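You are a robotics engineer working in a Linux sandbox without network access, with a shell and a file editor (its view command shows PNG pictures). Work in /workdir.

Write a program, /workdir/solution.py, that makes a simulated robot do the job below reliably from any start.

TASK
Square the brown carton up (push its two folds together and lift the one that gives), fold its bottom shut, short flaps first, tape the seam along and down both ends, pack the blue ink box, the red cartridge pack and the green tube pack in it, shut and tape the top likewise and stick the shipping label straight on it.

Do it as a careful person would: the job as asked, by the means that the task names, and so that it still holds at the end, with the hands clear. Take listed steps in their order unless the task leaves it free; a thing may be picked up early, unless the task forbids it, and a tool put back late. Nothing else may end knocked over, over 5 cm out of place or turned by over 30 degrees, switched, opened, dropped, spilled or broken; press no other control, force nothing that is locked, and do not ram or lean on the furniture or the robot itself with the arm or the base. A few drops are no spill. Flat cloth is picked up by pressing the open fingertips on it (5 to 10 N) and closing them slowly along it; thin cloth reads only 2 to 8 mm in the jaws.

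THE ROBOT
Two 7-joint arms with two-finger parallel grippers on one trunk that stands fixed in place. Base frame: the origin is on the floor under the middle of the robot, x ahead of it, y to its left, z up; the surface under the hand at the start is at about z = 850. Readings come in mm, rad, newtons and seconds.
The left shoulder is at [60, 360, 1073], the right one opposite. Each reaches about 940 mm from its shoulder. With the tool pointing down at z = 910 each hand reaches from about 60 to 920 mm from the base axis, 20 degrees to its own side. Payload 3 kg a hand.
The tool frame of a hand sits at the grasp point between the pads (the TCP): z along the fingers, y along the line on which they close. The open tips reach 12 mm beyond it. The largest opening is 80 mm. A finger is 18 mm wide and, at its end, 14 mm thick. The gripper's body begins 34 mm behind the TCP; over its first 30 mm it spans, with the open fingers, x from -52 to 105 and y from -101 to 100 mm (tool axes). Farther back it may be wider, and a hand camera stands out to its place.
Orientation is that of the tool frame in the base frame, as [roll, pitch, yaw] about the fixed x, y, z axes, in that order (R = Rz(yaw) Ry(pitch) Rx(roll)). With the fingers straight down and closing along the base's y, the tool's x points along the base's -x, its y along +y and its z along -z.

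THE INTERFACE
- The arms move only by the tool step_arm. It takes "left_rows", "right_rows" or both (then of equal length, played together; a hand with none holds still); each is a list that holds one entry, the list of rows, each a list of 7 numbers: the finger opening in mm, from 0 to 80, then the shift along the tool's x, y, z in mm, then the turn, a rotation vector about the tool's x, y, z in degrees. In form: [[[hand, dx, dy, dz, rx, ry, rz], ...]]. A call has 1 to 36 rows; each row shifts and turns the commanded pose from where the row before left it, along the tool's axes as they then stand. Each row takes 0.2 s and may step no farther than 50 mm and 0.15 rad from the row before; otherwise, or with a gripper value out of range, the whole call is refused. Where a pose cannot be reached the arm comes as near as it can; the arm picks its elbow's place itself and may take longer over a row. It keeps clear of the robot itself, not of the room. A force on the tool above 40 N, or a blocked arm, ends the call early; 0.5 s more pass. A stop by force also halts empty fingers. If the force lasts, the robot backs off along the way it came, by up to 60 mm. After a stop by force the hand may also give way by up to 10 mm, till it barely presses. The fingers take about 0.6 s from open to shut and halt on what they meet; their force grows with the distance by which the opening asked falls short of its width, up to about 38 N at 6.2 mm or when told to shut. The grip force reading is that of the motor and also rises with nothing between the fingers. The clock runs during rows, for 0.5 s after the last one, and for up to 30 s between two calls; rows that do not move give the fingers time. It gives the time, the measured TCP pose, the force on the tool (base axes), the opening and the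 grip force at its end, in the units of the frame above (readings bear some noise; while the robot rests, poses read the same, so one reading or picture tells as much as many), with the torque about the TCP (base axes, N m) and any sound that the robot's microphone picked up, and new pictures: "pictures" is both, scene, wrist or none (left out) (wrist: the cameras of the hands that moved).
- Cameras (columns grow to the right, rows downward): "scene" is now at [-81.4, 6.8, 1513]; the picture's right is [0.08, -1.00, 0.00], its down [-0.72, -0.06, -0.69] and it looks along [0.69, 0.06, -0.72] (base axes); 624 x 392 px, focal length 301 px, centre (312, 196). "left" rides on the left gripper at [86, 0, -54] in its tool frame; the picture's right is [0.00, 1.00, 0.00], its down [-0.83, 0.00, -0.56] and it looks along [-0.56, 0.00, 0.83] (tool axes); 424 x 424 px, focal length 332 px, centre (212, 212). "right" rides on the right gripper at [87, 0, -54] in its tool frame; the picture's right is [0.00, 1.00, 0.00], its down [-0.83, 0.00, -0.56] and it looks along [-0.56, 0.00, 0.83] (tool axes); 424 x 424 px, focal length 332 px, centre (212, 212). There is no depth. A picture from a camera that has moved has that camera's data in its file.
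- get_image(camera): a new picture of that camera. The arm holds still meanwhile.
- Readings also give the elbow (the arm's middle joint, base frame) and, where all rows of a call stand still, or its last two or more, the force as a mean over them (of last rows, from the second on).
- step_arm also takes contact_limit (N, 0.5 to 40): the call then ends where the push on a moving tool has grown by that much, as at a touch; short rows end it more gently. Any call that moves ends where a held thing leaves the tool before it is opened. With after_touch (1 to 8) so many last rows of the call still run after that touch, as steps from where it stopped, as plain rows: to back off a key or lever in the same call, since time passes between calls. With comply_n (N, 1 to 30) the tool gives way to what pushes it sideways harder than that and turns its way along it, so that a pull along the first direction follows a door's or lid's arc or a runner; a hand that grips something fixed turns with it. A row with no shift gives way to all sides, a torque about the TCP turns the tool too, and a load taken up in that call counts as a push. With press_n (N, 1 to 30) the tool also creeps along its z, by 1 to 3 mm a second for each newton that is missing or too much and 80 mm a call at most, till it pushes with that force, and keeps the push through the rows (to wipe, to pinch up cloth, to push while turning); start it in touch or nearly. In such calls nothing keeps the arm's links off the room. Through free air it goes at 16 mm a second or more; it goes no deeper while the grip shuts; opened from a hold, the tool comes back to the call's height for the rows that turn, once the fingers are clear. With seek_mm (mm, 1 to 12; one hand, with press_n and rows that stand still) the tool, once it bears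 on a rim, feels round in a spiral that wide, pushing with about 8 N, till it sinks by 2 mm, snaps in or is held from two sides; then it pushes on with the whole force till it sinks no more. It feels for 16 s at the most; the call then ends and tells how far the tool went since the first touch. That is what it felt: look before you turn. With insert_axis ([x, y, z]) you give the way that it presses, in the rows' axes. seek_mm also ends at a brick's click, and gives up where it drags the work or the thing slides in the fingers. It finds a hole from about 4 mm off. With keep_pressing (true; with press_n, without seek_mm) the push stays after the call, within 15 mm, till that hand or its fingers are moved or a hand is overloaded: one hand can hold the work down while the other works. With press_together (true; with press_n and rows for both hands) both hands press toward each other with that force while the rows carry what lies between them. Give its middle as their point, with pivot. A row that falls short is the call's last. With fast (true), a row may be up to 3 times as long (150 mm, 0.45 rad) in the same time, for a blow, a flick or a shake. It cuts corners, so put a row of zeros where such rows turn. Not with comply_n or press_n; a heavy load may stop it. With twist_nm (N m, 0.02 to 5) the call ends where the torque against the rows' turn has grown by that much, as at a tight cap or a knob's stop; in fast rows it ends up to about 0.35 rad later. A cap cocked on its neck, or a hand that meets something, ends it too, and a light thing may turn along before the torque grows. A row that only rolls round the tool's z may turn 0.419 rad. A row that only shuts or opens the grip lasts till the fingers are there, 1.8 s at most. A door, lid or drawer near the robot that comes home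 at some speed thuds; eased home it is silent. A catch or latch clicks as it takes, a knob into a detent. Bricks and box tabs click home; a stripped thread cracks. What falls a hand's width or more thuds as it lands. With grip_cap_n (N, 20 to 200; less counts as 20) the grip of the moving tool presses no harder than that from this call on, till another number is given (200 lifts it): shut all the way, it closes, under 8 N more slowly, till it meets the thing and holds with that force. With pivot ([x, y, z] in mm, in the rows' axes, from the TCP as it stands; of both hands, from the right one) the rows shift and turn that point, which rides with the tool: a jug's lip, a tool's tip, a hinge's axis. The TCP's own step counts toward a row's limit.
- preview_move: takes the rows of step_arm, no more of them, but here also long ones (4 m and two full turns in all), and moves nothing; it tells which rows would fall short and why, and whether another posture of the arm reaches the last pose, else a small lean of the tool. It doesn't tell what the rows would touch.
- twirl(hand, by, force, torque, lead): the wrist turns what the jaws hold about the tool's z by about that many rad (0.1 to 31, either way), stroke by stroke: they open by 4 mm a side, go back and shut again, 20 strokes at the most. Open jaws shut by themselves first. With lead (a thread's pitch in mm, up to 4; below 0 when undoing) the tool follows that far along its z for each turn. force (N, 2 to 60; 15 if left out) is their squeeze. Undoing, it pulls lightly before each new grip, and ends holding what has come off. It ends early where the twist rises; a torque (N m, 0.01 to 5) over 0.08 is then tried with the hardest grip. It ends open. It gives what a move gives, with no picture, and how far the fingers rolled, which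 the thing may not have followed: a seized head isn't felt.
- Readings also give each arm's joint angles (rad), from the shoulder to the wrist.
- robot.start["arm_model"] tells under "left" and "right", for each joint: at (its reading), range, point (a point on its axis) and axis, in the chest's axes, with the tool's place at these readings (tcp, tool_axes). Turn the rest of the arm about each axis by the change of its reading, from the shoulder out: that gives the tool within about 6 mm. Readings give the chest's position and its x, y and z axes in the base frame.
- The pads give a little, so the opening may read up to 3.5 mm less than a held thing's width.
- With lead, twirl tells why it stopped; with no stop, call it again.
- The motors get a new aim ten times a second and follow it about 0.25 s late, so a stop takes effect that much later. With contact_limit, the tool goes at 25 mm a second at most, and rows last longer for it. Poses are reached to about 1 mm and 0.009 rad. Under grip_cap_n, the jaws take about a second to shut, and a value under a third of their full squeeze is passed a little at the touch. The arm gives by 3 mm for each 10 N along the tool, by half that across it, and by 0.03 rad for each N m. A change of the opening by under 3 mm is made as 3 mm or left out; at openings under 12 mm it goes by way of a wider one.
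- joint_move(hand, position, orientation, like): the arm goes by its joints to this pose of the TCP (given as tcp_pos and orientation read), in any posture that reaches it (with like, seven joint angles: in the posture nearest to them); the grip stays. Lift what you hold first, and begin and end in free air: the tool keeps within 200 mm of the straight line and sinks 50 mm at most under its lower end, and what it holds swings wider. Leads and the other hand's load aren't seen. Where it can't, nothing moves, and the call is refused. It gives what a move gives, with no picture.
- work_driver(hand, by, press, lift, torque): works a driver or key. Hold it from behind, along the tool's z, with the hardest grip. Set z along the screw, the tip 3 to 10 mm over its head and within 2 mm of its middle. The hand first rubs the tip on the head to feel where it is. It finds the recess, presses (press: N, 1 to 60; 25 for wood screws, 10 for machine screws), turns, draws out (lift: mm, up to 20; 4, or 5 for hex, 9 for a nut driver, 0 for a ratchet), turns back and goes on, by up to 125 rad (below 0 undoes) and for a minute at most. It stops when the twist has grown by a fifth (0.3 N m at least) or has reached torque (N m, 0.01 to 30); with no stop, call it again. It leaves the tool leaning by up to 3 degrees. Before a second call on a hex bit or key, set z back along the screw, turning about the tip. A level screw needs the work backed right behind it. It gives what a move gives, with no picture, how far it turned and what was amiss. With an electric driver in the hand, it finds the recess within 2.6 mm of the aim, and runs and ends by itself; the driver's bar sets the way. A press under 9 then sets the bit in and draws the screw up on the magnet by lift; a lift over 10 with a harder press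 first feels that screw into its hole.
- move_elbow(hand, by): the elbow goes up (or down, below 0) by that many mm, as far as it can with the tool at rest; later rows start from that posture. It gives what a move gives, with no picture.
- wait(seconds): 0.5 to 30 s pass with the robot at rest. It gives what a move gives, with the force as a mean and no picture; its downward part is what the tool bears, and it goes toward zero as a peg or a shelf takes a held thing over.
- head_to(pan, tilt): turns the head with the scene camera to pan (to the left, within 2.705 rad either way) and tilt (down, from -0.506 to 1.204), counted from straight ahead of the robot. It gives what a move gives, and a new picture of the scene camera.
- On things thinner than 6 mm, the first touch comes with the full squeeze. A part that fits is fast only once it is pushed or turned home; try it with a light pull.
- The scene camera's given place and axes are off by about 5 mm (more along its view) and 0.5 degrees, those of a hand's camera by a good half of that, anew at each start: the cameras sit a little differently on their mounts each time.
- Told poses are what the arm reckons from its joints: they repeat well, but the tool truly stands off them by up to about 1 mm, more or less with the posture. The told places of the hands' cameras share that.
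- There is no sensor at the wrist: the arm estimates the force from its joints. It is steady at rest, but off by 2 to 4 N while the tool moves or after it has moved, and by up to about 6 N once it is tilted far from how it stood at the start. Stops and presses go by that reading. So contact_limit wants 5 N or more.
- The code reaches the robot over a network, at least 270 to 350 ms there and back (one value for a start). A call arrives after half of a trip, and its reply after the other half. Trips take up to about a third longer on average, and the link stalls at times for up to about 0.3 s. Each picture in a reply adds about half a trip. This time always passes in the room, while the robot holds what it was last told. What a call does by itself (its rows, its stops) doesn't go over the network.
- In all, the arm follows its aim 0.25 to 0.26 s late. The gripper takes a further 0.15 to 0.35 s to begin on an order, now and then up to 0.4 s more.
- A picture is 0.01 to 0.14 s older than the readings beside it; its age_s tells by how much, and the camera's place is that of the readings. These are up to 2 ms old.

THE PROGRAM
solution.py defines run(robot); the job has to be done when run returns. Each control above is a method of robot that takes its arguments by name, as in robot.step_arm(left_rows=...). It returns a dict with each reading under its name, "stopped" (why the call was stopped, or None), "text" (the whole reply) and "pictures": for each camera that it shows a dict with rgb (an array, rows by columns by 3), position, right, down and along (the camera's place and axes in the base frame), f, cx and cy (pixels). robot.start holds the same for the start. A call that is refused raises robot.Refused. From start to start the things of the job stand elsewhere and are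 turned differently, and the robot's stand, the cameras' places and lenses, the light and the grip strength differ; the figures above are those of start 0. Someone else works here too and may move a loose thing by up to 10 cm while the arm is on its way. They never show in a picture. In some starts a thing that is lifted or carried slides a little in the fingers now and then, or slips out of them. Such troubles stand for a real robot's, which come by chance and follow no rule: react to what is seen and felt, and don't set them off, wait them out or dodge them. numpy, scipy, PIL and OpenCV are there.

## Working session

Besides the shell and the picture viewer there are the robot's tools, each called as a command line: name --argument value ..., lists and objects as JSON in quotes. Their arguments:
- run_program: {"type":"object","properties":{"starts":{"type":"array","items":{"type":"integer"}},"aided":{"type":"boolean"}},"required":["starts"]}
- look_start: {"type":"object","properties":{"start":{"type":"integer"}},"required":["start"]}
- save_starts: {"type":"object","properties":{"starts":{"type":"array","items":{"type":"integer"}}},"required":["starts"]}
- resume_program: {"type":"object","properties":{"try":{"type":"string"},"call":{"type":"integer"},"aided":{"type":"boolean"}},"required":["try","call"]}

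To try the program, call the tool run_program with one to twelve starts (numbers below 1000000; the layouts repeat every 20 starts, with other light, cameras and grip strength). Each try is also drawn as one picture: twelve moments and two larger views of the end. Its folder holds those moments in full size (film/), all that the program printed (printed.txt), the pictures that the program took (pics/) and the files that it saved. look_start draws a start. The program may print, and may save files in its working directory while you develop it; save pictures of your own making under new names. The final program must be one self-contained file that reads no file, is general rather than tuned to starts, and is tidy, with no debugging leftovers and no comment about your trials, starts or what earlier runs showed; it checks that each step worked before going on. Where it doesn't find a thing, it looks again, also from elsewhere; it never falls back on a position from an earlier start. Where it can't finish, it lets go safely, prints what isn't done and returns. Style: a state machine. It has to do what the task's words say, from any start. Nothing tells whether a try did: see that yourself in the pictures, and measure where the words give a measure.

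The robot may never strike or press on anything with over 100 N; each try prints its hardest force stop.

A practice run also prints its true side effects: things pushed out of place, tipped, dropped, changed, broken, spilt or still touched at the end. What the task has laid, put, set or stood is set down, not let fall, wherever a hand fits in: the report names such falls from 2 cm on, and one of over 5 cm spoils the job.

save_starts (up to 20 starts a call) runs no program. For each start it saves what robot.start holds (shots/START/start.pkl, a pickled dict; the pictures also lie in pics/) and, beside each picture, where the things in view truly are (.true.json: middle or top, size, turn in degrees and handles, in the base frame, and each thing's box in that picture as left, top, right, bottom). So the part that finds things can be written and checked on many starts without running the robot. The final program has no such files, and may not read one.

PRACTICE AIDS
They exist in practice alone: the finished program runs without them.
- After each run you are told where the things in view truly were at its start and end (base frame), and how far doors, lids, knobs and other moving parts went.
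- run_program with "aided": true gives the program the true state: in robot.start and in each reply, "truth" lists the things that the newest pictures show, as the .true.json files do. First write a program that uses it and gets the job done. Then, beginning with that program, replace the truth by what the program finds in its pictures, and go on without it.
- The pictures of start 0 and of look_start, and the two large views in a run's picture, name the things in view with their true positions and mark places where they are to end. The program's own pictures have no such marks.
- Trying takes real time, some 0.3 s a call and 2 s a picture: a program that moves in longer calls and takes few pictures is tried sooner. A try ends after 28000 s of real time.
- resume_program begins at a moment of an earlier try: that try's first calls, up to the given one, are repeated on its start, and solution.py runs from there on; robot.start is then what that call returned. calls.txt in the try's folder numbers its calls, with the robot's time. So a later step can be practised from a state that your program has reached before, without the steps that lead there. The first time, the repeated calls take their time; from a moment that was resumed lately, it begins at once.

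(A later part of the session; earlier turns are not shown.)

```bash
cd /workdir; sed -n 1,420p dev/p_job.py
```

```text
# --------------------------------------------------------------------------- the job

SETBACKS_BORNE = 6    # in any one part of the job


class Job:
    """A state machine: each state is a method that does one step, checks it and names the next state."""

    def __init__(self, robot):
        self.arms = Arms(robot)
        self.cameras = Cameras(self.arms)
        self.bench = Bench()
        self.rim = RIM_BOTTOM
        self.unpacked = list(PACKS)
        self.taped = False
        self.gun_home = None    # the gun's own place
        self.gun_rest = self.pack_rest = None    # while a thing is taken up: where it can be put back
        self.grip = self.hung_by = self.handle_gap = None    # how the gun sits in the fingers
        self.pinch = self.at_carton = None    # how the label is held, and the arm's posture for laying it
        self.retry, self.setbacks = self.look_around, 0
        self.undone = ["square the carton up", "shut and tape its bottom", *(f"pack the {name}" for name in PACKS),
                       "shut and tape its top", "stick the label on"]

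    # ---- looking

    def survey(self, *needed):
        """Find the things on the table with the arms out of the way; turn the head for a needed one that is missing.

        A thing that is not needed keeps its known pose unless it has clearly moved.
        """
        self.arms.park()
        missing = set(self.bench.things)
        for pan, tilt in ((0.0, 0.8), (0.4, 0.85), (-0.4, 0.85), (0.0, 0.6)):
            self.arms.call("head_to", pan=pan, tilt=tilt)
            view = self.cameras.look("scene")
            if self.bench.table is None:
                self.bench.table = view.table()
            for name in sorted(missing):
                pose = view.find(self.bench.things[name].shape, self.bench.things[name].yaws)
                if pose is not None:
                    x, y, yaw = spot(pose)
                    if name in needed or apart(pose, self.bench.where[name])[0] > 70:
                        self.bench.where[name] = on_table(x, y, wrap(yaw, 180) if name == CARTON else yaw)
                    missing.remove(name)
            if not missing & set(needed):
                return
        raise Trouble("not found: " + ", ".join(sorted(missing & set(needed))))

    def sight(self, name, stance, least=0.6, forms=()):
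        """Measure a thing's pose with the hand cameras, from a stance that follows it if it has moved.

        Of several forms that it may have, the one that fits best is kept.
        """
        forms = forms or [self.bench.things[name]]
        for back in (0, 0, 20, 40):
            guess = self.bench.where[name]
            self.arms.travel({hand: [leaned(hand, guess @ pose @ at(back, 0, -back), pose[2, 3] - 40)]
                              for hand, pose in stance.items()}, 80)
            views = [self.cameras.look(hand) for hand in stance]
            fits = [(form, [(view, fit([view], form.shape, guess)) for view in views]) for form in forms]
            form, seen = max(fits, key=lambda f: sum(view.score(f[0].shape, pose) for view, pose in f[1]))
            self.matches = [view.match(form.shape, pose) for view, pose in seen]    # DBG
            if min(view.match(form.shape, pose) for view, pose in seen) < least:
                self.survey(name)
                continue
            pose = blend(seen[0][1], seen[-1][1], 0.5)
            self.bench.things[name], self.bench.where[name] = form, pose
            if close(pose, guess, 30, 15):
                return pose
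        raise Trouble(f"the {name} does not show clearly")

    def sight_lying_carton(self):
        return self.sight(CARTON, hands_looking(190, 150, 4, -15), forms=LYING_CARTONS)

    def sight_carton(self, *forms, hands=HANDS):
        yaw = spot(self.bench.where[CARTON])[2]
        stance = hands_looking(200, self.rim + 175, 10)
        return self.sight(CARTON, {hand: rz(np.clip(yaw, -20, 20) - yaw) @ stance[hand] for hand in hands}, forms=forms)

    def sight_folded_carton(self):
        return self.sight_carton(*(carton_thing(self.rim, long_flaps, 90) for long_flaps in (51, 90)))

    # ---- squaring up

    def look_around(self):
        self.survey(*THINGS)
        return self.make_room

    def make_room(self):
        """Slide the flat carton under the fingertips till both folds are free."""
        for _ in range(3):
            start = self.sight_lying_carton()
            goal = place_for_squaring(self.bench)
            if close(start, goal, 1, 1) or self.bench.things[CARTON] is not LYING_CARTONS[0]:
                break

            def resting(height):
                return hands_looking(105, height + 12, 0)

            self.arms.travel(paths(start, [resting(120), resting(22)]), 16)
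            self.arms.move(paths(start, [resting(5.5)]), 2)
            self.arms.move(paths(goal, [resting(5.5)]), 8, settle=1)
            self.arms.move(paths(goal, [resting(20), resting(60)]), 10)
        return self.square_up

    def square_up(self):
        """Push the folds together, lift the upper one, stand the tube up and bend it past square."""
        flat = self.sight_lying_carton()
        ajar = self.bench.things[CARTON].angle
        stand = place_for_standing(self.bench)

        def play(keys, count):
            keys = [key for pair in zip(keys, keys[1:]) for key in steps(*pair, count)]
            self.arms.move({hand: [blend(flat, stand, share) @ hands_at_folds(lift, max(angle, ajar), *rest)[hand]
                                   for share, lift, angle, *rest in keys] for hand in HANDS}, settle=1)

        self.arms.travel(paths(flat, [hands_at_folds(lift, ajar, squeeze=-8) for lift in (110, 55)]), 16)
        self.arms.move(paths(flat, [hands_at_folds(0, ajar, squeeze=-7)]), 5, contact_limit=15)
        self.arms.move(paths(flat, [hands_at_folds(0, ajar)]), 3)
        play(OPENING_KEYS, 5)
        view = self.cameras.look(RIGHT)
        log('   NOTE opened', [int(view.score(form.shape, flat) / 1000) for form in LYING_CARTONS])    # DBG
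        if max(LYING_CARTONS, key=lambda form: view.score(form.shape, flat)).angle < 20:
            raise Trouble("the fold has not come up")
        play(STANDING_KEYS, 10)
        self.arms.move({hand: [at(0, 20 * SIDE[hand], 170) @ self.arms.aim[hand]] for hand in HANDS})
        self.bench.things[CARTON] = carton_thing(RIM_BOTTOM)
        self.bench.where[CARTON] = stand @ STOOD_UP
        return self.done(self.set_for_taping)

    def carry_carton(self, goal):
        """Lift the carton between both hands and set it down there."""
        start = self.bench.where[CARTON]
        if not close(start, goal, 1, 1):
            self.arms.travel(paths(start, [hands_at_flanks(self.rim, 125, 155), hands_at_flanks(self.rim, 110)]), 80)
            self.arms.move(paths(start, [hands_at_flanks(self.rim, 90), hands_at_flanks(self.rim, 76)]), 4)
            self.arms.move({hand: [blend(start, goal, share) @ hands_at_flanks(self.rim, 76, 3)[hand]
                                   for share in np.linspace(0, 1, 14)] for hand in HANDS}, 15)
            self.arms.move(paths(goal, [hands_at_flanks(self.rim, 76), hands_at_flanks(self.rim, 90)]), 4)
            self.arms.move(paths(goal, [hands_at_flanks(self.rim, 130, 155)]))
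            self.bench.where[CARTON] = goal
        self.arms.park()

    def set_for_taping(self):
        self.sight_carton()
        self.carry_carton(place_for_taping(self.bench, self.rim))
        self.sight_carton()
        return self.fold_long_flaps if self.bench.things[CARTON].angle > 45 else self.fold_short_flaps

    # ---- shutting and taping

    def creases(self):
        return self.bench.where[CARTON] @ at(z=self.rim)

    def work(self, stances, step=40.0, **options):
        self.arms.move(paths(self.creases(), stances), step, **options)

    def fold_short_flaps(self):
        """Fold both short flaps in; the left hand stays on them.

        The fingers stroke down each flap as it folds, which keeps the light carton from sliding away.
        """
        self.arms.travel(paths(self.creases(), [{**at_far_flap(128, 124, 12), **at_near_flap(138, 104)}]))
        self.work([{**at_far_flap(128, 72, 12), **at_near_flap(138, 72)}], 15)
        self.work([{**at_far_flap(*on_flap(END, np.interp(share, (0, 0.4, 1), (72, 60, 66)), 90 * share), 12 - 12 * share),
                    **at_near_flap(*on_flap(END, max(58, 72 - 40 * share), min(112 * share, 93), 5 - 3.4 * share))}
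                   for share in np.linspace(0, 1, 18)], 7)
        self.work([at_near_flap(65, 19), at_near_flap(135, 49), at_near_flap(135, 74, -170)])
        return self.fold_long_flaps

    def fold_long_flaps(self):
        """Fold the right long flap and then the left one; the left hand stays on the seam."""
        for hand in (RIGHT, LEFT):
            self.arms.rise([hand], TABLE + self.rim + 120, 25)
            self.work([at_long_flap(hand, 130, 110), at_long_flap(hand, 125, 75)], opening=80)
            self.work([at_long_flap(hand, *on_flap(FLANK, np.interp(angle, (-12, 57), (72, 50)), angle))
                       for angle in range(-18, 91, 6)] + [at_long_flap(hand, 26.6, -1)], 7)
            self.retry = self.inspect_seam
        self.work([at_long_flap(LEFT, 28, 15), at_long_flap(LEFT, 60, 70), astride_seam(45, 85)], 25, opening=50)
        self.work([astride_seam(42, 50)] + [astride_seam(*on_flap(FLANK, 52, angle)) for angle in steps(42, 90, 8)]
                  + [astride_seam(25, -1), astride_seam(25, -3.5)], 7)
        self.work([at_long_flap(RIGHT, 26.6, 15), at_long_flap(RIGHT, 70, 50)], 20)
        self.sight(CARTON, {RIGHT: hands_looking(220, self.rim + 110, 15, 20)[RIGHT]}, 0.5, [carton_thing(self.rim, 90, 90)])
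        raised_edge = block((-20, 100), (25,), (22, 40))
        if self.cameras.latest[RIGHT].share("card", [raised_edge], self.creases()) > 0.5:
            raise Trouble("the long flaps are not down")
        return self.take_gun

    def grasp_gun(self, grip):
        self.grip = grip
        handle = leaned(RIGHT, self.bench.where[GUN] @ grip)
        self.arms.move({RIGHT: [handle @ at(z=-36)]}, opening=50)
        self.arms.feel(RIGHT, handle, 3)
        self.arms.grip(RIGHT, 0, grip_cap_n=200)
        if not self.holds_gun():
            raise Trouble("the tape gun's handle is not in the fingers")

    def slide_gun(self, place):
        self.grasp_gun(SHALLOW_GRIP)
        self.arms.move({RIGHT: [leaned(RIGHT, place @ self.grip)]}, 5, settle=1)
        self.arms.grip(RIGHT, 50)
        self.bench.where[GUN] = place
        return self.sight(GUN, ABOVE_GUN)

    def pick_gun(self):
        """Take the gun well down its handle; where the hand cannot get at that, slide the gun aside first."""
        self.arms.park([RIGHT])
        gun = self.sight(GUN, ABOVE_GUN)
        if self.gun_home is None:
            self.gun_home = gun
        place = place_for_gun(self.bench, gun)
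        if not close(place, gun, 1, 1):
            gun = self.slide_gun(place)
        self.grasp_gun(DEEP_GRIP)
        if self.gun_rest is None:
            self.gun_rest = gun
        self.arms.move({RIGHT: [drawn_in(RIGHT, at(z=height) @ gun @ self.grip) for height in (4, 12, 26, 45, 100)]}, 25)

    def carry_gun(self, way):
        self.arms.move({RIGHT: [pose @ self.grip for pose in way]}, 30, settle=2)

    def holds_gun(self):
        return self.arms.opening[RIGHT] == 0 and 17 < self.arms.gap(RIGHT) < 36

    def gauge_droop(self, doubt):
        """See whether the gun has turned in the fingers; allow for that if it moves the roller beyond doubt."""
        rear, front = placed(inv(self.arms.pose(RIGHT)), self.cameras.look(RIGHT).bar(22))
        slope = (front[2] - rear[2]) / (rear[0] - front[0])
        grip = (at(self.grip[0, 3], 0, GUN_GRIP[2]) @ DOWN @ ry(0.3 - bearing((1, slope)))
                @ at(z=-9.6 - rear[2] - slope * rear[0]))
        log('   NOTE gun', self.arms.reading['right_gripper_force'], gun_truth(), placed(inv(grip), ROLLER) - placed(inv(self.grip), ROLLER))    # DBG
        if not close(grip, DEEP_GRIP, 16, 9):
            raise Trouble("the tape gun has turned in the fingers")
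        if np.linalg.norm(placed(inv(grip), ROLLER) - placed(inv(self.grip), ROLLER)) > doubt:
            self.grip = grip

    def gauge_slide(self):
        """Allow for how far the hanging gun has slid down, seen by the edge of the plate that mirrors its roll."""
        view, gun = self.cameras.latest[RIGHT], self.arms.pose(RIGHT) @ inv(self.grip)
        mirrored = np.array([view.share("tape", [block((57, 62), (28, 35), (3,))], gun @ at(shift)) for shift in range(-11, 25)])
        slid = np.argmax(mirrored[5:] - mirrored[:-5]) - 6
        log('   NOTE slid', slid, (mirrored[5:] - mirrored[:-5]).max().round(2))    # DBG
        if abs(slid) > 16:
            raise Trouble("the tape gun has slid in the fingers")
        if abs(slid) > 3:
            self.grip = at(-slid) @ self.grip

    def take_gun(self):
        self.pick_gun()
        level, *tipping = way_for_tipping(self.bench, self.rim)
        self.carry_gun([level])
        self.gauge_droop(6)
        self.carry_gun(tipping)
        self.gauge_droop(12)
        self.gauge_slide()
        if self.arms.aim[LEFT][2, 3] > TABLE + self.rim + 30:
            raise Trouble("the seam is no longer held")
        return self.tape

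    def roll(self, keys, step=5.0):
        """Take the roller through places, each given as along, height and tilt."""
        way = [key for a, b in zip(keys, keys[1:]) for key in steps(a, b, 1 + int(abs(a[2] - b[2]) // 4))]
        self.work([{RIGHT: gun_at(*key) @ self.grip} for key in [keys[0]] + way], step, settle=1)
        if self.arms.gap(RIGHT) > 25:
            raise Trouble("the tape gun has caught on something")

    def bear(self, tries):
        """Try ways of pressing the roller on, each harder than the last, till the tape is heard to run."""
        rips = self.arms.heard.count("rip")
        for keys in tries:
            self.roll(keys, 30)
            if self.arms.heard.count("rip") > rips:
                self.borne += f'{np.array(keys[-1][:2])}'    # DBG
                return keys[-1]
        raise Trouble("the tape does not take hold")

    def dab(self, clear, height, tilt):
        """Press the tape onto an end wall; briskly, since the handle slowly pries the fingers apart."""
        def jab(depth):
            level = height + 7 * (self.arms.gap(RIGHT) - self.handle_gap)    # the roller sinks with the prying
            return [(clear, level + 5, tilt)] * 2 + [(clear - np.sign(clear) * depth, level, tilt)]

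        self.roll(jab(0)[:1], 8)
        return self.bear(map(jab, (13, 19, 25, 30)))

    def tape(self):
        """Run the gun up the far end, along the seam and down the near end, and cut the tape off there."""
        self.borne = ''    # DBG
        self.handle_gap = self.arms.gap(RIGHT)
        self.roll([(142, 40, 12)], 40)
        self.roll([(142, 40, 12), (138, -38, 20)], 25)
        self.dab(131, -44, 20)
        self.arms.heard = ""
        self.roll([(131, -38, 20)], 8)
        self.dab(131, -14, 20)
        self.roll([(129, -6, 20), (128, 16, 14), (112, 24, 10), (98, 21, 8)], 8)
        top = self.bear([(98, height, 8)] for height in np.arange(19.5, 4, -1.5))[1] - 1.5
        self.roll([(98, top, 8), (10, top, 5)])
        self.arms.rise([LEFT], TABLE + self.rim + 40, 10)
        self.work([astride_seam(40, 50, -100), astride_seam(150, 60, -100), at_long_flap(LEFT, 100, 50, -10, 55),
                   at_long_flap(LEFT, 58, 15, -10, 55)], 25)
        self.work([at_long_flap(LEFT, 58, -4, -10, 55)], 3, opening=80)
        self.roll([(10, top, 5), (-40, top, -20), (-103, top - 2, -46), (-107, top + 8, -48), (-124, top + 8, -51),
                   (-135, 4, -54)])
        self.dab(-133, -17, -54)
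        self.roll([(-133, -18, -54)], 8)
        near, low, _ = self.dab(-133, -44, -54)
        log('   NOTE heard', self.borne, self.arms.heard.count('rip'), self.arms.heard.count('snap'))    # DBG
        whole, self.arms.heard = "snap" not in self.arms.heard, ""
        for tilt in range(-46, -33, 2):
            self.roll([(near, low, tilt)] * 2)
            if "snap" in self.arms.heard:
                self.taped = whole
                break
        log('   NOTE cut', tilt, self.arms.heard)    # DBG
        self.roll([(-145, low, tilt)])
        self.roll([(-145, low, tilt), (-150, 60, -15)], 25)
        return self.return_gun

    def lay_gun_down(self):
        """Lay the gun where it was taken up, and slide it to its own place if it is not there."""
        rest = leaned(RIGHT, self.gun_rest @ self.grip)
        self.arms.travel({RIGHT: [drawn_in(RIGHT, at(z=25) @ rest)]})
        self.arms.feel(RIGHT, rest, 25)
        self.arms.grip(RIGHT, 50)
        self.bench.where[GUN] = self.gun_rest
        if not close(self.sight(GUN, ABOVE_GUN) @ GUN_MIDDLE, self.gun_home @ GUN_MIDDLE, 22, 12):
            self.slide_gun(self.gun_home)
        self.gun_rest = None
        self.arms.park()

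    def return_gun(self):
        if self.arms.aim[RIGHT][2, 2] > -0.7:
            self.carry_gun(way_for_tipping(self.bench, self.rim)[::-1])
        self.lay_gun_down()
        return self.inspect_seam

    def inspect_seam(self):
        """The flaps must stay down by themselves, with tape all along the seam."""
        self.sight_folded_carton()
        covered = self.cameras.latest[RIGHT].share("tape", [block((-104, 104), (-10, 10), (HALF_BOARD,))], self.creases())
        self.arms.travel(paths(self.bench.where[CARTON] @ rz(-50), [hands_looking(200, self.rim + 90, -5)]))    # DBG
        snap('ends', LEFT, RIGHT, 'scene')    # DBG
        self.arms.travel(paths(self.bench.where[CARTON], [hands_looking(200, self.rim + 175, 10)]))    # DBG
        taped, self.taped = self.taped, False
        if not taped or covered < 0.9:
            return self.again(self.set_for_taping, "the seam is not taped")
        return self.done(self.turn_over if self.rim == RIM_BOTTOM else self.peel_label)

    # ---- a tape gun that has slipped from the fingers

    def fetch_gun(self):
        """Find the gun; bring it back to its place if it lies ready, or else one step nearer to lying so."""
        self.grip = None
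        self.sight_folded_carton()
        self.arms.park()
        views = [self.cameras.look("scene")]
        for pose in OVERLOOKS:
            self.arms.travel({RIGHT: [leaned(RIGHT, pose)]}, 80)
            views.append(self.cameras.look(RIGHT))
        roll = find_tumbled(views, TUMBLED_GUN, (TABLE, TABLE + self.rim))
        if roll is None:
            raise Trouble("the tape gun is not in sight")
        gun = roll @ inv(GUN_ROLL)
        self.bench.where[GUN] = lying = on_table(*spot(gun))
        log('   NOTE tumbled', SPY.n, placed(gun, (0, 0, 29)), gun[:3, 0], gun[:3, 2], SPY.truth.get('red tape gun', {}).get('handles'))    # DBG
        if close(gun, lying, 20, 20):
            gun = lying
            handle = leaned(RIGHT, gun @ SHALLOW_GRIP)
            if awkwardness(handle) + hindrance(self.bench, handle, 50) < 100:
                self.pick_gun()
                self.lay_gun_down()
                return self.retry
        if hold := grip_on_tumbled_gun(self.bench, gun):
            self.hang_gun(*hold)
            self.right_gun()
        elif way := drag_of_tumbled_gun(self.bench, gun):
            self.drag_gun(way)
        else:
            self.arms.park()
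            self.carry_carton(place_aside(self.bench, self.rim))
        return self.again(self.recover, "the tape gun did not lie ready")

    def drag_gun(self, way):
        """Slide the gun into the open under the fingertips."""
        self.arms.travel({RIGHT: [at(z=25) @ way[0]]}, 0)
        self.arms.feel(RIGHT, at(z=-20) @ way[0], 45)
        pressing = at(z=(self.arms.aim[RIGHT] - way[0])[2, 3] - 4)
        self.arms.move({RIGHT: [drawn_in(RIGHT, pressing @ pose) for pose in way]}, 10, settle=1)
        snap('hang', 'scene')    # DBG

    def hang_gun(self, end, grip):
        """Lift the gun by its handle's end, so lightly that it swings down."""
        self.arms.travel({RIGHT: [grip @ at(z=-50)]})
        self.arms.feel(RIGHT, grip, 15)
        self.arms.grip(RIGHT, 0, grip_cap_n=20)
        if not self.holds_gun():
            raise Trouble("the tape gun's handle is not in the fingers")
        self.hung_by = end
        self.arms.move({RIGHT: [leaned(RIGHT, at(*grip[:3, 3]) @ at(z=310) @ lean(bearing(-grip[:, 0]), 0))]}, 15)

    def right_gun(self):
        """Lay the hanging gun hub up in the open."""
        way = righting_gun(self.hung_by)
        way = list(open_place_for_gun(self.bench, [*way, DEEP_GRIP], range(0, 360, 15)) @ np.array(way))
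        hanging = raised(self.arms.aim[RIGHT], way[0][2, 3])
        aside = at(y=(way[0] - hanging)[1, 3]) @ hanging
        self.arms.move({RIGHT: [drawn_in(RIGHT, pose) for pose in (hanging, aside, halfway(RIGHT, aside, way[0]), *way[:2])]}, 20)
        snap('hang', 'scene')    # DBG
        self.arms.move({RIGHT: [drawn_in(RIGHT, pose) for pose in way[2:]]}, 12, settle=1)
        self.arms.grip(RIGHT, 80)
        self.arms.move({RIGHT: [drawn_in(RIGHT, self.arms.aim[RIGHT] @ at(z=-70))]}, 10)
        snap('hang', 'scene')    # DBG

    # ---- packing

    def turn_over(self):
        start = self.sight_carton()
        goal = place_for_packing(self.bench)
```

```bash
cd /workdir; sed -n 420,640p dev/p_job.py
```

```text
        def play(keys, count, step=40.0):
            keys = [key for pair in zip(keys, keys[1:]) for key in steps(*pair, count)]
            self.arms.move({hand: [blend(start, goal, key[0]) @ hands_turning(*key[1:])[hand] for key in keys]
                            for hand in HANDS}, step)

        self.arms.travel(paths(start, [hands_turning(115, 150, 0, 45), hands_turning(90, 0, 0, 45)]), 80)
        self.arms.move(paths(start, [hands_turning(74, 0, 0, 45)]), 3)
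        play([(0, 74, 0, 0, 45), (0, 74, 117, 0, 60), (1, 74, 117, 60, 90), (1, 74, 117, 120, 90),
              (1, 74, 117, 180, 112), (1, 74, 8, 180, 112)], 11)
        play([(1, 74, 8, 180, 112), (1, 74, -3, 180, 112), (1, 90, -3, 180, 112), (1, 120, 150, 180, 112)], 4)
        self.rim = RIM_TOP
        self.bench.things[CARTON], self.bench.where[CARTON] = carton_thing(RIM_TOP), goal
        self.retry = self.spread_flaps
        self.arms.park()
        return self.spread_flaps

    def spread_flaps(self):
        """Bend the long flaps outward, out of the packing hand's way."""
        self.sight_carton()
        self.work([within_long_flaps(90, 130), within_long_flaps(62, 100)])
        self.work([within_long_flaps(62, 60)]
                  + [within_long_flaps(*on_flap(FLANK, 60, -angle, -HALF_BOARD)) for angle in range(0, 73, 6)], 8)
        self.work([within_long_flaps(115, 50), within_long_flaps(115, 130)], 20)
        self.bench.things[CARTON] = SPREAD_CARTON
        self.sight_carton()
        self.arms.park()
        return self.take_pack

    def take_pack(self):
        self.retry = self.look_inside
        name = self.unpacked[0]
        _, width, height = PACKS[name]
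        place = self.bench.where[name]
        aslant = rz(bearing(-(inv(place) @ on_pack(name, place))[:, 0])) @ at(-55, 0, 145) @ lean(0, 4)    # against glare
        grip = on_pack(name, self.sight(name, {LEFT: aslant}, 0.1))
        opening = cheapest((width + 22, width + 14, width + 8), lambda gap: -gap,
                           lambda gap: self.bench.crowding(hand_points(grip, gap), 6, name))
        self.arms.travel({LEFT: [at(z=45) @ grip]}, opening)
        self.arms.feel(LEFT, grip, 7)
        self.arms.grip(LEFT, 0)
        if not height - 4 < self.arms.gap(LEFT) < width + 3:
            raise Trouble(f"the {name} is not in the fingers")
        self.pack_rest = self.arms.aim[LEFT]
        self.arms.move({LEFT: [drawn_in(LEFT, at(z=lift) @ self.pack_rest) for lift in (10, 30, 230)]})
        return self.stow_pack

    def stow_pack(self):
        """The blue box goes across the far end, the red pack in the middle and the green one on that."""
        name = self.unpacked[0]
        along, height, roll = {BLUE: (16, 56, 14), RED: (0, 42, 0), GREEN: (0, 66, 0)}[name]
        self.sight_carton(hands=[RIGHT])
        self.arms.park([RIGHT])
        self.arms.travel(paths(self.creases(), [in_carton(along, 260, roll)]))
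        self.arms.feel(LEFT, self.creases() @ in_carton(along, height, roll)[LEFT], 95 - height)
        self.arms.grip(LEFT, self.arms.gap(LEFT) + 11)
        self.pack_rest = None
        if name == BLUE:
            self.work([in_carton(along, 85, roll), in_carton(-along, 85, -roll)], 10)
            self.arms.grip(LEFT, 0)
            self.work([in_carton(-along, 48, -roll), in_carton(0, 45)], 6)
            for opening in (20, 35, 50, 65, 80):
                self.work([in_carton(0, 45)], opening=opening)
        self.work([in_carton(0, 260)], 15)
        return self.look_inside

    def look_inside(self):
        name = self.unpacked[0]
        self.arms.travel(paths(self.creases(), [in_carton(0, 260)]), 80)
        inside_of_carton = block((-END, END), (-FLANK, FLANK), (40,))
        if self.cameras.look(LEFT).share(THINGS[name].shape[0][0], [inside_of_carton], self.bench.where[CARTON]) < 0.04:
            return self.take_pack
        self.unpacked.pop(0)
        del self.bench.things[name], self.bench.where[name]
        return self.done(self.take_pack if self.unpacked else self.raise_flaps)

    def raise_flaps(self):
        """Bend the long flaps back till they stand nearly upright by themselves."""
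        self.arms.park()
        self.sight_carton()
        self.work([outside_long_flaps(175, 110), outside_long_flaps(150, 38)])
        self.work([outside_long_flaps(*on_flap(FLANK, 50, angle)) for angle in range(-51, -8, 6)], 7)
        self.work([outside_long_flaps(100, 60), outside_long_flaps(150, 120)], 20)
        self.bench.things[CARTON] = carton_thing(RIM_TOP, -9)
        return self.set_for_taping

    # ---- the label

    def peel_label(self):
        """Lift the label's free end with the lower finger, pinch it and peel the label off its feeder."""
        self.sight_carton()
        self.arms.park([LEFT])
        place = self.bench.where[LABEL]
        x, y, _ = spot(place)
        view = on_table(x, y, bearing((x - 60, y + 360))) @ at(z=205) @ DOWN
        label = self.sight(LABEL, {RIGHT: inv(place) @ view}, 0.5)
        self.pinch, at_feeder, self.at_carton = grip_on_label(self.arms, label, self.creases())
        log('  label grip', self.pinch, np.round(at_feeder, 2).tolist(), np.round(self.at_carton, 2).tolist())    # DBG

        def way(*keys):
            return [label @ peeling_label(*key, self.pinch) for key in keys]

        self.arms.rise([RIGHT], 1130)
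        self.arms.swing(RIGHT, *way((-52, 160)), at_feeder)
        self.arms.travel({RIGHT: way((-52, 160), (-52, 100), (-52, 63))}, 40)
        self.arms.move({RIGHT: way((-52, 63), (-19, 61), (-19, 75))}, 5, settle=2)
        self.arms.grip(RIGHT, 0)
        self.arms.move({RIGHT: way((-14, 96), (8, 140))}, 4)
        self.arms.move({RIGHT: way((8, 200))}, 10, settle=2)
        if not self.cameras.look(RIGHT).paper_in_pads():
            raise Trouble("the label is not in the fingers")
        self.retry = self.stick_label
        return self.stick_label

    def stick_label(self):
        """Set the hanging edge on the carton and lay the label down from it.

        The left hand pins it there while the right one draws its finger off the glue.
        """
        def way(*keys):
            return [{RIGHT: laying_label(*key, self.pinch)} for key in keys]

        self.arms.swing(RIGHT, self.creases() @ laying_label(65, 200, self.pinch), self.at_carton)
        self.retry = self.press_label
        self.arms.travel(paths(self.creases(), [at_long_flap(LEFT, 130, 70, 67, 55)]), 50)
        self.arms.travel(paths(self.creases(), way((65, 200), (60, 130))))
        self.work(way((59, 85)), 15)
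        self.work(way(*((angle, 75) for angle in (59, 59, 59, 52, 45, 38, 30, 22, 15, 8, 2))), 4)
        self.work([at_long_flap(LEFT, -20, 20, 67, 55)], 20)
        self.work([at_long_flap(LEFT, -20, -1.5, 67, 55)], 3, settle=3)
        laid, normal = laying_label(2, 75, self.pinch), np.array([sin(45), 0, cos(45)])
        self.work([{RIGHT: at(*8 * normal) @ laid}], 3, opening=16, settle=4)
        self.work([{RIGHT: at(*up * normal) @ laid @ at(z=-back)} for up, back in ((5, 12), (2, 30), (2, 60))], 3)
        self.work([at_long_flap(LEFT, -20, 20, 67, 55), at_long_flap(LEFT, 130, 70, 67, 55)], 15)
        self.arms.park()
        return self.press_label

    def press_label(self):
        """See that the label lies straight in its place, and press it on all along."""
        def way(along, *heights):
            return [{RIGHT: LABEL_PLACE @ at(along, 0, height + 12) @ DOWN} for height in heights]

        self.arms.travel(paths(self.creases(), way(0, 130)), 80)
        snap('label4', RIGHT)    # DBG
        if self.cameras.look(RIGHT).share("card", [block((-50, 50), (-33, 33), (0,))], self.creases() @ LABEL_PLACE) > 0.3:
            return self.again(self.peel_label, "the label is not in its place")
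        for along in (38, 0, -38):
            self.work(way(along, 25), opening=24)
            self.work(way(along, 0, 0, 25), 4)
        self.arms.park()
        return self.done(None)

    # ---- going on, trying again and giving up

    def done(self, state):
        """One part of the job is done; the next begins with that state."""
        self.undone.pop(0)
        self.retry, self.setbacks = state, 0
        return state

    def again(self, state, why):
        print(f"Could not yet {self.undone[0]}: {why}.")
        log('AGAIN', why)    # DBG
        self.setbacks += 1
        return state if self.setbacks <= SETBACKS_BORNE else self.give_up

    def let_go(self):
        """Put back what is in the fingers, and take both hands clear."""
        self.arms.call("wait", seconds=0.5)
        if self.hung_by is not None and self.holds_gun():
            self.right_gun()
        elif self.grip is not None and self.gun_rest is not None and self.holds_gun():
            along = placed(inv(self.creases()) @ self.arms.aim[RIGHT] @ inv(self.grip), ROLLER)[0]
            self.arms.move({RIGHT: [drawn_in(RIGHT, at(np.sign(along) * 20, 0, 110) @ self.arms.aim[RIGHT])]}, 15)
            self.return_gun()
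        if self.pack_rest is not None and self.arms.gap(LEFT) > 20:
            self.arms.rise([LEFT], 1110, 15)
            self.arms.travel({LEFT: [at(z=25) @ self.pack_rest]})
            self.arms.feel(LEFT, at(z=3) @ self.pack_rest, 25)
            self.arms.grip(LEFT, self.arms.gap(LEFT) + 10)
        self.hung_by = self.pack_rest = None
        for hand in HANDS:
            if self.arms.gap(hand) > self.arms.opening[hand] + 8:
                self.arms.grip(hand, self.arms.gap(hand) + 15)
        self.arms.park()

    def recover(self):
        self.let_go()
        self.survey()
        if self.gun_rest is not None and self.setbacks == SETBACKS_BORNE:
            self.gun_rest = None
            self.undone.append("put the tape gun back")
        return self.retry if self.gun_rest is None else self.fetch_gun

    def give_up(self):
        try:
            self.let_go()
        except Trouble as trouble:
            print(f"Could not take the hands clear: {trouble}.")

    def run(self, state):
        while state:
            try:
                state = state()
            except Trouble as trouble:
                state = self.again(self.recover, trouble)
        print("Not done: " + ", ".join(self.undone) + "." if self.undone else "The job is done.")


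def run(robot):
    job = Job(robot)
    job.run(job.look_around)
```

```bash
cd /workdir; cat dev/p_plan.py dev/p_moves.py
```

```text
# --------------------------------------------------------------------------- room on the table

def nearness(thing, pose, points, wanted):
    """0 if the points keep the wanted distance from the thing; the nearer they come, the more."""
    local = placed(inv(pose), points)
    total = 0.0
    for x, y, half_x, half_y, radius, top in thing.solids:
        over = np.abs(local[:, :2] - (x, y)) - (half_x, half_y)
        beside = np.hypot(*over.clip(0).T) + np.maximum(*over.T).clip(max=0) - radius
        total += max(0.0, wanted - np.maximum(beside, 3 * (local[:, 2] - top)).min()) ** 2
    return total


class Bench:
    """What is known of the table and of the things on it."""

    def __init__(self):
        self.things = dict(THINGS)
        self.where = {}
        self.table = None

    def crowding(self, points, wanted, but=CARTON):
        return sum(nearness(self.things[name], pose, points, wanted) for name, pose in self.where.items() if name != but)

    def overhang(self, points, wanted):
        return sum(max(0.0, wanted - inside(self.table, point)) ** 2 for point in points)

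    def hardship(self, place, stances, load, opening=80.0):
        """How badly a place suits the hands' stances and a load, all given in the place's own frame."""
        poses = [(hand, place @ pose) for stance in stances for hand, pose in stance.items()]
        points = np.vstack([hand_points(pose, opening) for _, pose in poses] + [placed(place, load)])
        return self.crowding(points, 20) + 0.3 * sum(strain(*pose) ** 2 for pose in poses)

    def unfitness(self, place, stances, load):
        """The hardship of a place, and how far the standing carton would overhang the table there."""
        return self.hardship(place, stances, load) + self.overhang(placed(place, block((-END, END), (-FLANK, FLANK), (0,))), 5)


def cheapest(options, bound, extra):
    """The option with the least sum of two costs; the second is reckoned only where it can matter."""
    best, least = None, np.inf
    for option in sorted(options, key=bound):
        if bound(option) >= least:
            break
        total = bound(option) + extra(option)
        if total < least:
            best, least = option, total
    return best


def spots(xs, ys, yaws):
    return [np.array(option, float) for option in itertools.product(xs, ys, yaws)]


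def place_for_squaring(bench):
    """Where to slide the flat carton so that both folds can be got at."""
    start = bench.where[CARTON]
    sheet = cloud((-129, 129), (-186, 186), (5, 5))[::2]
    stances = [hands_at_folds(squeeze=-8)]

    def effort(shift):
        x, _, yaw = spot(start) + shift
        return (150 * shift.any() + np.linalg.norm(shift * (1, 1, 3))
                + 0.1 * max(0, abs(x - 550) - 80) ** 2 + max(0, abs(yaw) - 20) ** 2)

    def trouble(shift):
        place = on_table(*spot(start) + shift)
        swept = np.vstack([placed(blend(start, place, share), sheet) for share in steps(0, 1, 3)])
        return (bench.hardship(place, stances, sheet[:0], 16) + 3 * bench.crowding(swept, 6)
                + bench.overhang(placed(place, [(-50, -186, 0), (-50, 186, 0)]), 15))

    shifts = spots(range(-120, 121, 10), range(-100, 101, 10), range(-48, 49, 4))
    return on_table(*spot(start) + cheapest(shifts, effort, trouble))


def place_for_standing(bench):
    """Where to stand the opened carton on its end, its two folds to the left and right."""
    stances = [hands_at_folds(*key[1:]) for key in STANDING_KEYS[-3:]]
    stances.append({hand: STOOD_UP @ pose for hand, pose in hands_at_flanks(RIM_BOTTOM, 125, 155).items()})
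    tube = np.vstack([cloud((-170, 170), (-60, 60), (0, 258)), cloud((-110, 110), (-135, 135), (0, 50))])
    return on_table(*cheapest(
        spots(range(420, 681, 10), range(-160, 81, 10), (-15, 0, 15)),
        lambda s: np.linalg.norm((s - (520, -20, 0)) * (1, 1, 3)),
        lambda s: bench.hardship(on_table(*s), stances, tube, 16) + bench.overhang([s], 130)))


def place_for_taping(bench, rim):
    """Where both arms get round the carton, and the gun gets at both its ends."""
    now = bench.where[CARTON]
    far, near = (at(z=rim) @ gun_at(*key) @ DEEP_GRIP for key in ((140, -20, 20), (-134, -30, -52)))
    stances = [hands_at_flanks(rim, 92)]
    load = np.vstack([cloud((-END, END), (-FLANK, FLANK), (0, 50)), cloud((200, 215), (-30, 30), (rim - 60, rim + 120))])

    def discomfort(option):
        place = on_table(*option)
        return (0.01 * np.sum(((option - (550, 0, -8)) * (1, 1, 6)) ** 2) + 8 * cramp(RIGHT, place @ near) ** 2
                + 0.3 * (strain(RIGHT, place @ near) + strain(RIGHT, place @ far)) ** 2)

    def trouble(option):
        place = on_table(*option)
        return bench.unfitness(place, stances, load) + 100 * (not close(place, now, 1, 1))

    options = spots(range(420, 681, 10), range(-140, 131, 10), range(-24, 9, 4)) + [spot(now)]
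    return on_table(*cheapest(options, discomfort, trouble))


def place_for_packing(bench):
    """Where to set the carton down top up, so that the left hand still gets at each pack."""
    now = spot(bench.where[CARTON])
    grips = np.vstack([hand_points(on_pack(name, bench.where[name])) for name in PACKS])
    stances = [hands_turning(90, 0, 180, 112)]
    load = cloud((-END, END + 30), (-FLANK, FLANK), (0, 25))

    def trouble(option):
        place = on_table(*option)
        return bench.unfitness(place, stances, load) + nearness(SPREAD_CARTON, place, grips, 20)

    options = spots(range(460, 681, 10), range(-180, 81, 10), range(-30, 31, 5)) + [now]
    return on_table(*cheapest(options, lambda s: 60 * any(s != now) + np.linalg.norm((s - now) * (1, 1, 3)), trouble))


def place_for_gun(bench, home):
    """The place nearest to its own at which the gun's handle can be gripped well down."""
    points = np.vstack([hand_points(DEEP_GRIP, 50), GUN_POINTS])

    def place(shift):
        return home @ GUN_MIDDLE @ at(*shift[:2]) @ rz(shift[2]) @ inv(GUN_MIDDLE)

    def trouble(shift):
        return 5 * bench.crowding(placed(place(shift), points), 8, GUN) + 0.05 * strain(RIGHT, place(shift) @ DEEP_GRIP) ** 2

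    shifts = spots(range(-120, 61, 10), range(-60, 61, 10), (-10, 0, 10))
    return place(cheapest(shifts, lambda s: 40 * s.any() + np.linalg.norm(s * (1, 1, 2)), trouble))


def way_for_tipping(bench, rim):
    """The gun's poses while it is tipped: in free space, and well away from the table's edge."""
    creases = bench.where[CARTON] @ at(z=rim)

    def trouble(way):
        points = np.vstack([placed(pose, np.vstack([hand_points(DEEP_GRIP, 22), GUN_POINTS])) for pose in way])
        return (bench.crowding(points, 25, GUN) + sum(hard_to_reach(RIGHT, pose @ DEEP_GRIP) for pose in way)
                + 0.001 * bench.overhang([placed(pose, ROLLER) for pose in way], 300))

    options = itertools.product((60, 180), range(60, 261, 20))
    return min(([creases @ pose for pose in tipping_gun(along, ahead, rim)] for ahead, along in options), key=trouble)


def awkwardness(pose):
    """How badly a pose with the fingers more or less down suits the right arm."""
    return max(0.0, abs(twist(RIGHT, pose)) - 130) ** 2 + hard_to_reach(RIGHT, pose)


def hindrance(bench, pose, opening):
    """How badly the table and the things round the gun are in the right hand's way."""
    points = hand_points(pose, opening)
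    forearm = placed(pose, (0, 0, -207)) - 0.1 * to_wrist(RIGHT, pose) - (0, 0, 60)
    return bench.crowding(points, 10, GUN) + bench.crowding([forearm], 100, GUN) + max(0.0, TABLE + 10 - points[:, 2].min()) ** 2


def grip_on_tumbled_gun(bench, gun):
    """The handle's end, turned so that the fingers close along its y, and the hand's pose; None if there is no room."""
    def effort(option):
        return awkwardness(option[1]) + 800 * (1 + option[1][2, 2]) ** 2

    def trouble(option):
        from_roll = np.linalg.norm(placed(inv(gun @ GUN_ROLL), hand_points(option[1])), axis=1).min()
        return hindrance(bench, option[1], 80) + max(0.0, 70 - from_roll) ** 2

    ends = [HANDLE_END @ rx(face) for face in (0, 90, 180, 270)]
    best = cheapest([(end, gun @ end @ ry(angle) @ at(z=-2)) for end in ends for angle in range(-15, 196, 15)], effort, trouble)
    log('   NOTE grip', best[0][:3, 1], best[1][:3, 3], best[1][:3, 2], round(twist(RIGHT, best[1])), round(effort(best)), round(trouble(best)))    # DBG
    return best if awkwardness(best[1]) + trouble(best) < 300 else None


def drag_of_tumbled_gun(bench, gun):
    """The hand's way into the open with its fingertips on top of the roll; None if there is no room."""
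    lying = on_table(*spot(gun))
    top = placed(gun @ GUN_ROLL, TUMBLED_GUN[0][1][0])[:, 2].max()
    poses = [at(*(gun @ GUN_ROLL)[:2, 3], top + 12) @ lean(heading, 0) @ rx(roll) @ ry(pitch)
             for heading, roll, pitch in itertools.product(range(0, 360, 15), range(-30, 31, 15), range(-40, 41, 20))]
    touch = cheapest(poses, lambda pose: awkwardness(pose) + 400 * (1 + pose[2, 2]), lambda pose: hindrance(bench, pose, 0))
    x, y, _ = spot(open_place_for_gun(bench, [inv(lying) @ touch], [spot(gun)[2]])) - spot(lying)
    way = [shift @ touch for shift in (at(), at(0, y / 3), at(0, 2 * y / 3), at(0, y), at(x, y))]
    log('   NOTE touch', touch[:3, 3], touch[:3, 2], round(twist(RIGHT, touch)), [round(awkwardness(pose) + hindrance(bench, pose, 0)) for pose in way])    # DBG
    return way if max(awkwardness(pose) + hindrance(bench, pose, 0) for pose in way) < 300 else None


def place_aside(bench, rim):
    """Where the carton is well out of the gun's way."""
    stances, load = [hands_at_flanks(rim, 92)], cloud((-END, END), (-FLANK, FLANK), (0, 50))
    roll = placed(bench.where[GUN] @ GUN_ROLL, (0, 0, 0))
    return on_table(*cheapest(
        spots(range(400, 681, 10), range(-10, 131, 10), (-15, 0, 15)),
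        lambda s: 0.02 * nearness(bench.things[CARTON], on_table(*s), [roll, roll - (60, 30, 0)], 250),
        lambda s: bench.unfitness(on_table(*s), stances, load)))


def open_place_for_gun(bench, way, yaws):
    """Where there is room for the gun, and for a way of the hand that ends on it."""
    gun = cloud((-60, 247), (-70, 80), (5, 5))[::2]

    def place(option):
        return on_table(*option) @ inv(GUN_MIDDLE)

    def effort(option):
        return 0.002 * np.sum((option[:2] - (540, -280)) ** 2) + sum(awkwardness(place(option) @ pose) for pose in way)

    def trouble(option):
        points = placed(place(option), np.vstack([gun, hand_points(way[-1]), hand_points(HANDLE_END @ DOWN)]))
        return bench.crowding(points, 25, GUN) + bench.overhang(placed(place(option), block((-60, 247), (0,), (0,))), 50)

    return place(cheapest(spots(range(440, 681, 30), range(-400, -159, 30), yaws), effort, trouble))


def grip_on_label(arms, label, creases):
    """How the label's end is best pinched, and the arm's postures for that at the feeder and at the carton."""
    def follow(poses, joints):
        slack = 0.3
        for pose in poses:
            joints, room = arms.posture(RIGHT, pose, joints)
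            slack = min(slack, room)
        return slack, joints

    best, most = None, -np.inf
    for yaw, side in itertools.product((0, 15, -15, 30, -30, -45), (1, -1)):
        laying, at_carton = follow([creases @ laying_label(*key, (yaw, side)) for key in ((2, 75), (65, 200))],
                                   [0.8, -0.1, 0.0, 2.2, -1.0, 0.8, -1.5 - 1.5 * side])
        for wrist in (2.3, 0.0, -2.3):
            peeling, at_feeder = follow([label @ peeling_label(*key, (yaw, side)) for key in ((-19, 60), (8, 200), (-52, 160))],
                                        [0.4, 0.1, -0.6, 2.4, wrist, 0.5, -0.7])
            worth = min(laying, peeling) - abs(yaw) / 250 + 0.05 * side
            if min(laying, peeling) > 0 and worth > most:
                best, most = ((yaw, side), at_feeder, at_carton), worth
    if best is None:
        raise Trouble("the label is out of reach")
    return best


# --------------------------------------------------------------------------- stances of the hands

# A stance is a pose for each hand, in the frame of the thing that is worked on.

def paths(frame, stances):
    return {hand: [frame @ stance[hand] for stance in stances] for hand in stances[0]}


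def from_side(hand, tilt):
    return lean(-90 * SIDE[hand], tilt)


def hands_looking(out, height, tilt, along=0.0):
    return {hand: at(along, SIDE[hand] * out, height) @ from_side(hand, tilt) for hand in HANDS}


ABOVE_GUN = {RIGHT: at(30, 0, 140) @ DOWN}
DEEP_GRIP = at(*GUN_GRIP) @ at(z=3) @ DOWN    # next to the heavy roll
SHALLOW_GRIP = at(-10, 0, 44) @ DOWN
OVERLOOKS = at(400, -330, 1250) @ lean(20, 0), at(600, -130, 1250) @ lean(0, -10), at(660, -380, 1200) @ lean(85, 0)
HANDLE_END = at(-42, 0, 29)


def righting_gun(end):
    """The hand's way that lays the gun hub up when it hangs by its handle's end, from where it is to lie.

    The fingers close along that end's y.  If that runs along the hub, the gun is set on its roll and tipped over.
    """
    rolls = (-90, -70, -45) if abs(end[2, 1]) > 0.5 else (0,)
    ends = [at(z=29 * cos(roll) - 79 * sin(roll) + 5) @ rx(roll) @ at(z=-29) @ end for roll in rolls]
    up = np.sign(ends[0][2, 2])
    way = [ends[0] @ at(along, 0, up * height) @ ry(90 + up * (90 - tilt))
           for along, height, tilt in ((220, 310, 0), (220, 290, 45), (170, 235, 45), (100, 180, 45), (45, 110, 25), (10, 45, 5))]
    return way + [pose @ ry(90 + up * 90) for pose in ends]


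def hands_at_folds(lift=0.0, angle=2.0, roll=0.0, pitch=0.0, left_tilt=4.0, right_tilt=6.0, squeeze=7.0):
    """Fingertips on the two folds of the carton, whose walls stand at that angle to each other."""
    tube = at(z=3.0 + lift + 110 * sin(roll) + 75 * sin(angle - roll)) @ ry(pitch) @ rx(roll)
    fold = np.array([110 + 75 * cos(angle), -75 * sin(angle)])
    fold -= squeeze * fold / np.linalg.norm(fold)
    return {hand: tube @ at(-27, *SIDE[hand] * fold) @ from_side(hand, tilt) @ BACK_EDGE
            for hand, tilt in zip(HANDS, (left_tilt, right_tilt))}


# The share of the way to the standing place, then the arguments of hands_at_folds.
OPENING_KEYS = np.array([(0, 0, 2, 0, 0, 4, 6, 7), (0, 0, 10, 0, 0, 4, 6, 7), (0, 0, 20, 0, 0, 4, 6, 5),
                         (0, 0, 30, 0, 0, 4, 6, 4)])
STANDING_KEYS = np.array([OPENING_KEYS[-1], (0, 25, 38, 14, 0, 34, 7, 3), (0.3, 105, 55, 27.5, 0, 97, 42, 2),
                          (0.7, 105, 70, 35, 45, 105, 35, 2), (1, 50, 90, 45, 90, 115, 25, 2),
                          (1, 5, 92, 46, 90, 115, 25, 2), (1, -29, 115, 57.5, 90, 117, 22, 2),
                          (1, -41.5, 130, 65, 90, 115, 25, 2), (1, -15.5, 100, 50, 90, 110, 30, 2),
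                          (1, 9, 80, 45, 90, 100, 40, 2)])
STOOD_UP = rz(43)    # how the seam then runs


def hands_at_flanks(rim, out, lift=0.0):
    """Open fingertips against the two long walls."""
    height, tilt = (155, 60) if rim == RIM_BOTTOM else (100, 45)
    return {hand: at(0, SIDE[hand] * out, height + lift) @ from_side(hand, tilt) @ BACK_EDGE for hand in HANDS}


def hands_turning(out, lift, pitch, tilt):
    """Open fingertips against the two long walls of a carton that is being turned over."""
    edge = at(z=9) @ from_side(LEFT, tilt) @ BACK_EDGE if tilt < 90 else at(z=-9) @ from_side(LEFT, tilt) @ FRONT_EDGE
    return {hand: at(z=93 + lift) @ ry(pitch) @ rz(90 - 90 * SIDE[hand]) @ at(y=out) @ edge for hand in HANDS}


# The stances from here on are given from the middle of the carton's upper creases.

def on_flap(crease, radius, angle, outside=HALF_BOARD):
    """How far out and how high a point on a flap lies when the flap leans inward by the angle."""
    return crease - radius * sin(angle) + outside * cos(angle), radius * cos(angle) + outside * sin(angle)


def at_far_flap(out, height, roll=0.0):
    return {LEFT: at(out, 40, height - 4) @ ry(-roll) @ from_side(LEFT, 0) @ at(0, -40, -12)}


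def at_near_flap(out, height, across=-40.0):
    return {RIGHT: at(-out, across, height - 4) @ ry(-30) @ from_side(RIGHT, 0) @ at(0, 54, -12)}


def at_long_flap(hand, out, height, along=45.0, tilt=50.0):
    return {hand: at(along, SIDE[hand] * out, height) @ from_side(hand, tilt) @ FRONT_EDGE}


def within_long_flaps(out, height):
    return {**at_long_flap(LEFT, out, height, 0, 15), **at_long_flap(RIGHT, out, height, 0, 15)}


def outside_long_flaps(out, height):
    return {**at_long_flap(LEFT, out, height, 0), **at_long_flap(RIGHT, out, height, 0)}


def astride_seam(out, height, along=-85.0):
    """The left fingers, 50 mm apart, across the near end of the seam."""
    return {LEFT: at(along, out, height) @ lean(0, 20) @ at(-9, -25, -12)}


def gun_at(along, height, tilt, across=0.0):
    """The pose of the tape gun, nose down, for a place of its roller."""
    return at(along, across, height + HALF_BOARD) @ ry(90 + tilt) @ rx(90) @ at(*-ROLLER)


def tipping_gun(along, ahead, rim):
    """The gun beside the carton: level, tipped nose down about its roller low over the table, and lifted over the rim."""
    level, upright = at(along + ahead, -280, 129 - rim), gun_at(along, 118 - rim, 0, -220) @ at(*ROLLER)
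    return [blend(level, upright, share) @ at(*-ROLLER) for share in np.linspace(0, 1, 5)] + [gun_at(along, 45, 0, -190)]


def in_carton(along, height, roll=0.0):
    return {LEFT: at(along, 13, height - RIM_TOP) @ ry(-roll) @ from_side(LEFT, -23)}


LABEL_PLACE = at(-5, -25, HALF_BOARD)


def pinching(slope, yaw, camera_side):
    """The hand on the label's free end, from the line where that end bends up."""
    return ry(slope) @ at(-30) @ rz(yaw) @ ry(90) @ rz(90 * camera_side)


def peeling_label(along, height, pinch):
    return at(along, 0, height) @ pinching(40, *pinch)


def laying_label(angle, radius, pinch):
    """On an arc about the place where the label's hanging edge meets the carton."""
    return LABEL_PLACE @ at(55 - radius * cos(angle), 0, radius * sin(angle)) @ pinching(45, *pinch)


def on_pack(name, place):
    """The left hand's grip on a pack that lies there, whichever way round suits the arm better."""
    grips = [place @ rz(turn) @ at(-11, 0, PACKS[name][2] - 5) @ lean(0, -23) for turn in (0, 180)]
    return leaned(LEFT, min((grip for grip in grips if abs(twist(LEFT, grip)) < 150),
                            key=lambda grip: abs(twist(LEFT, grip)) + 8 * max(0.0, stretch(LEFT, grip) - ARM_LENGTH)))
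```

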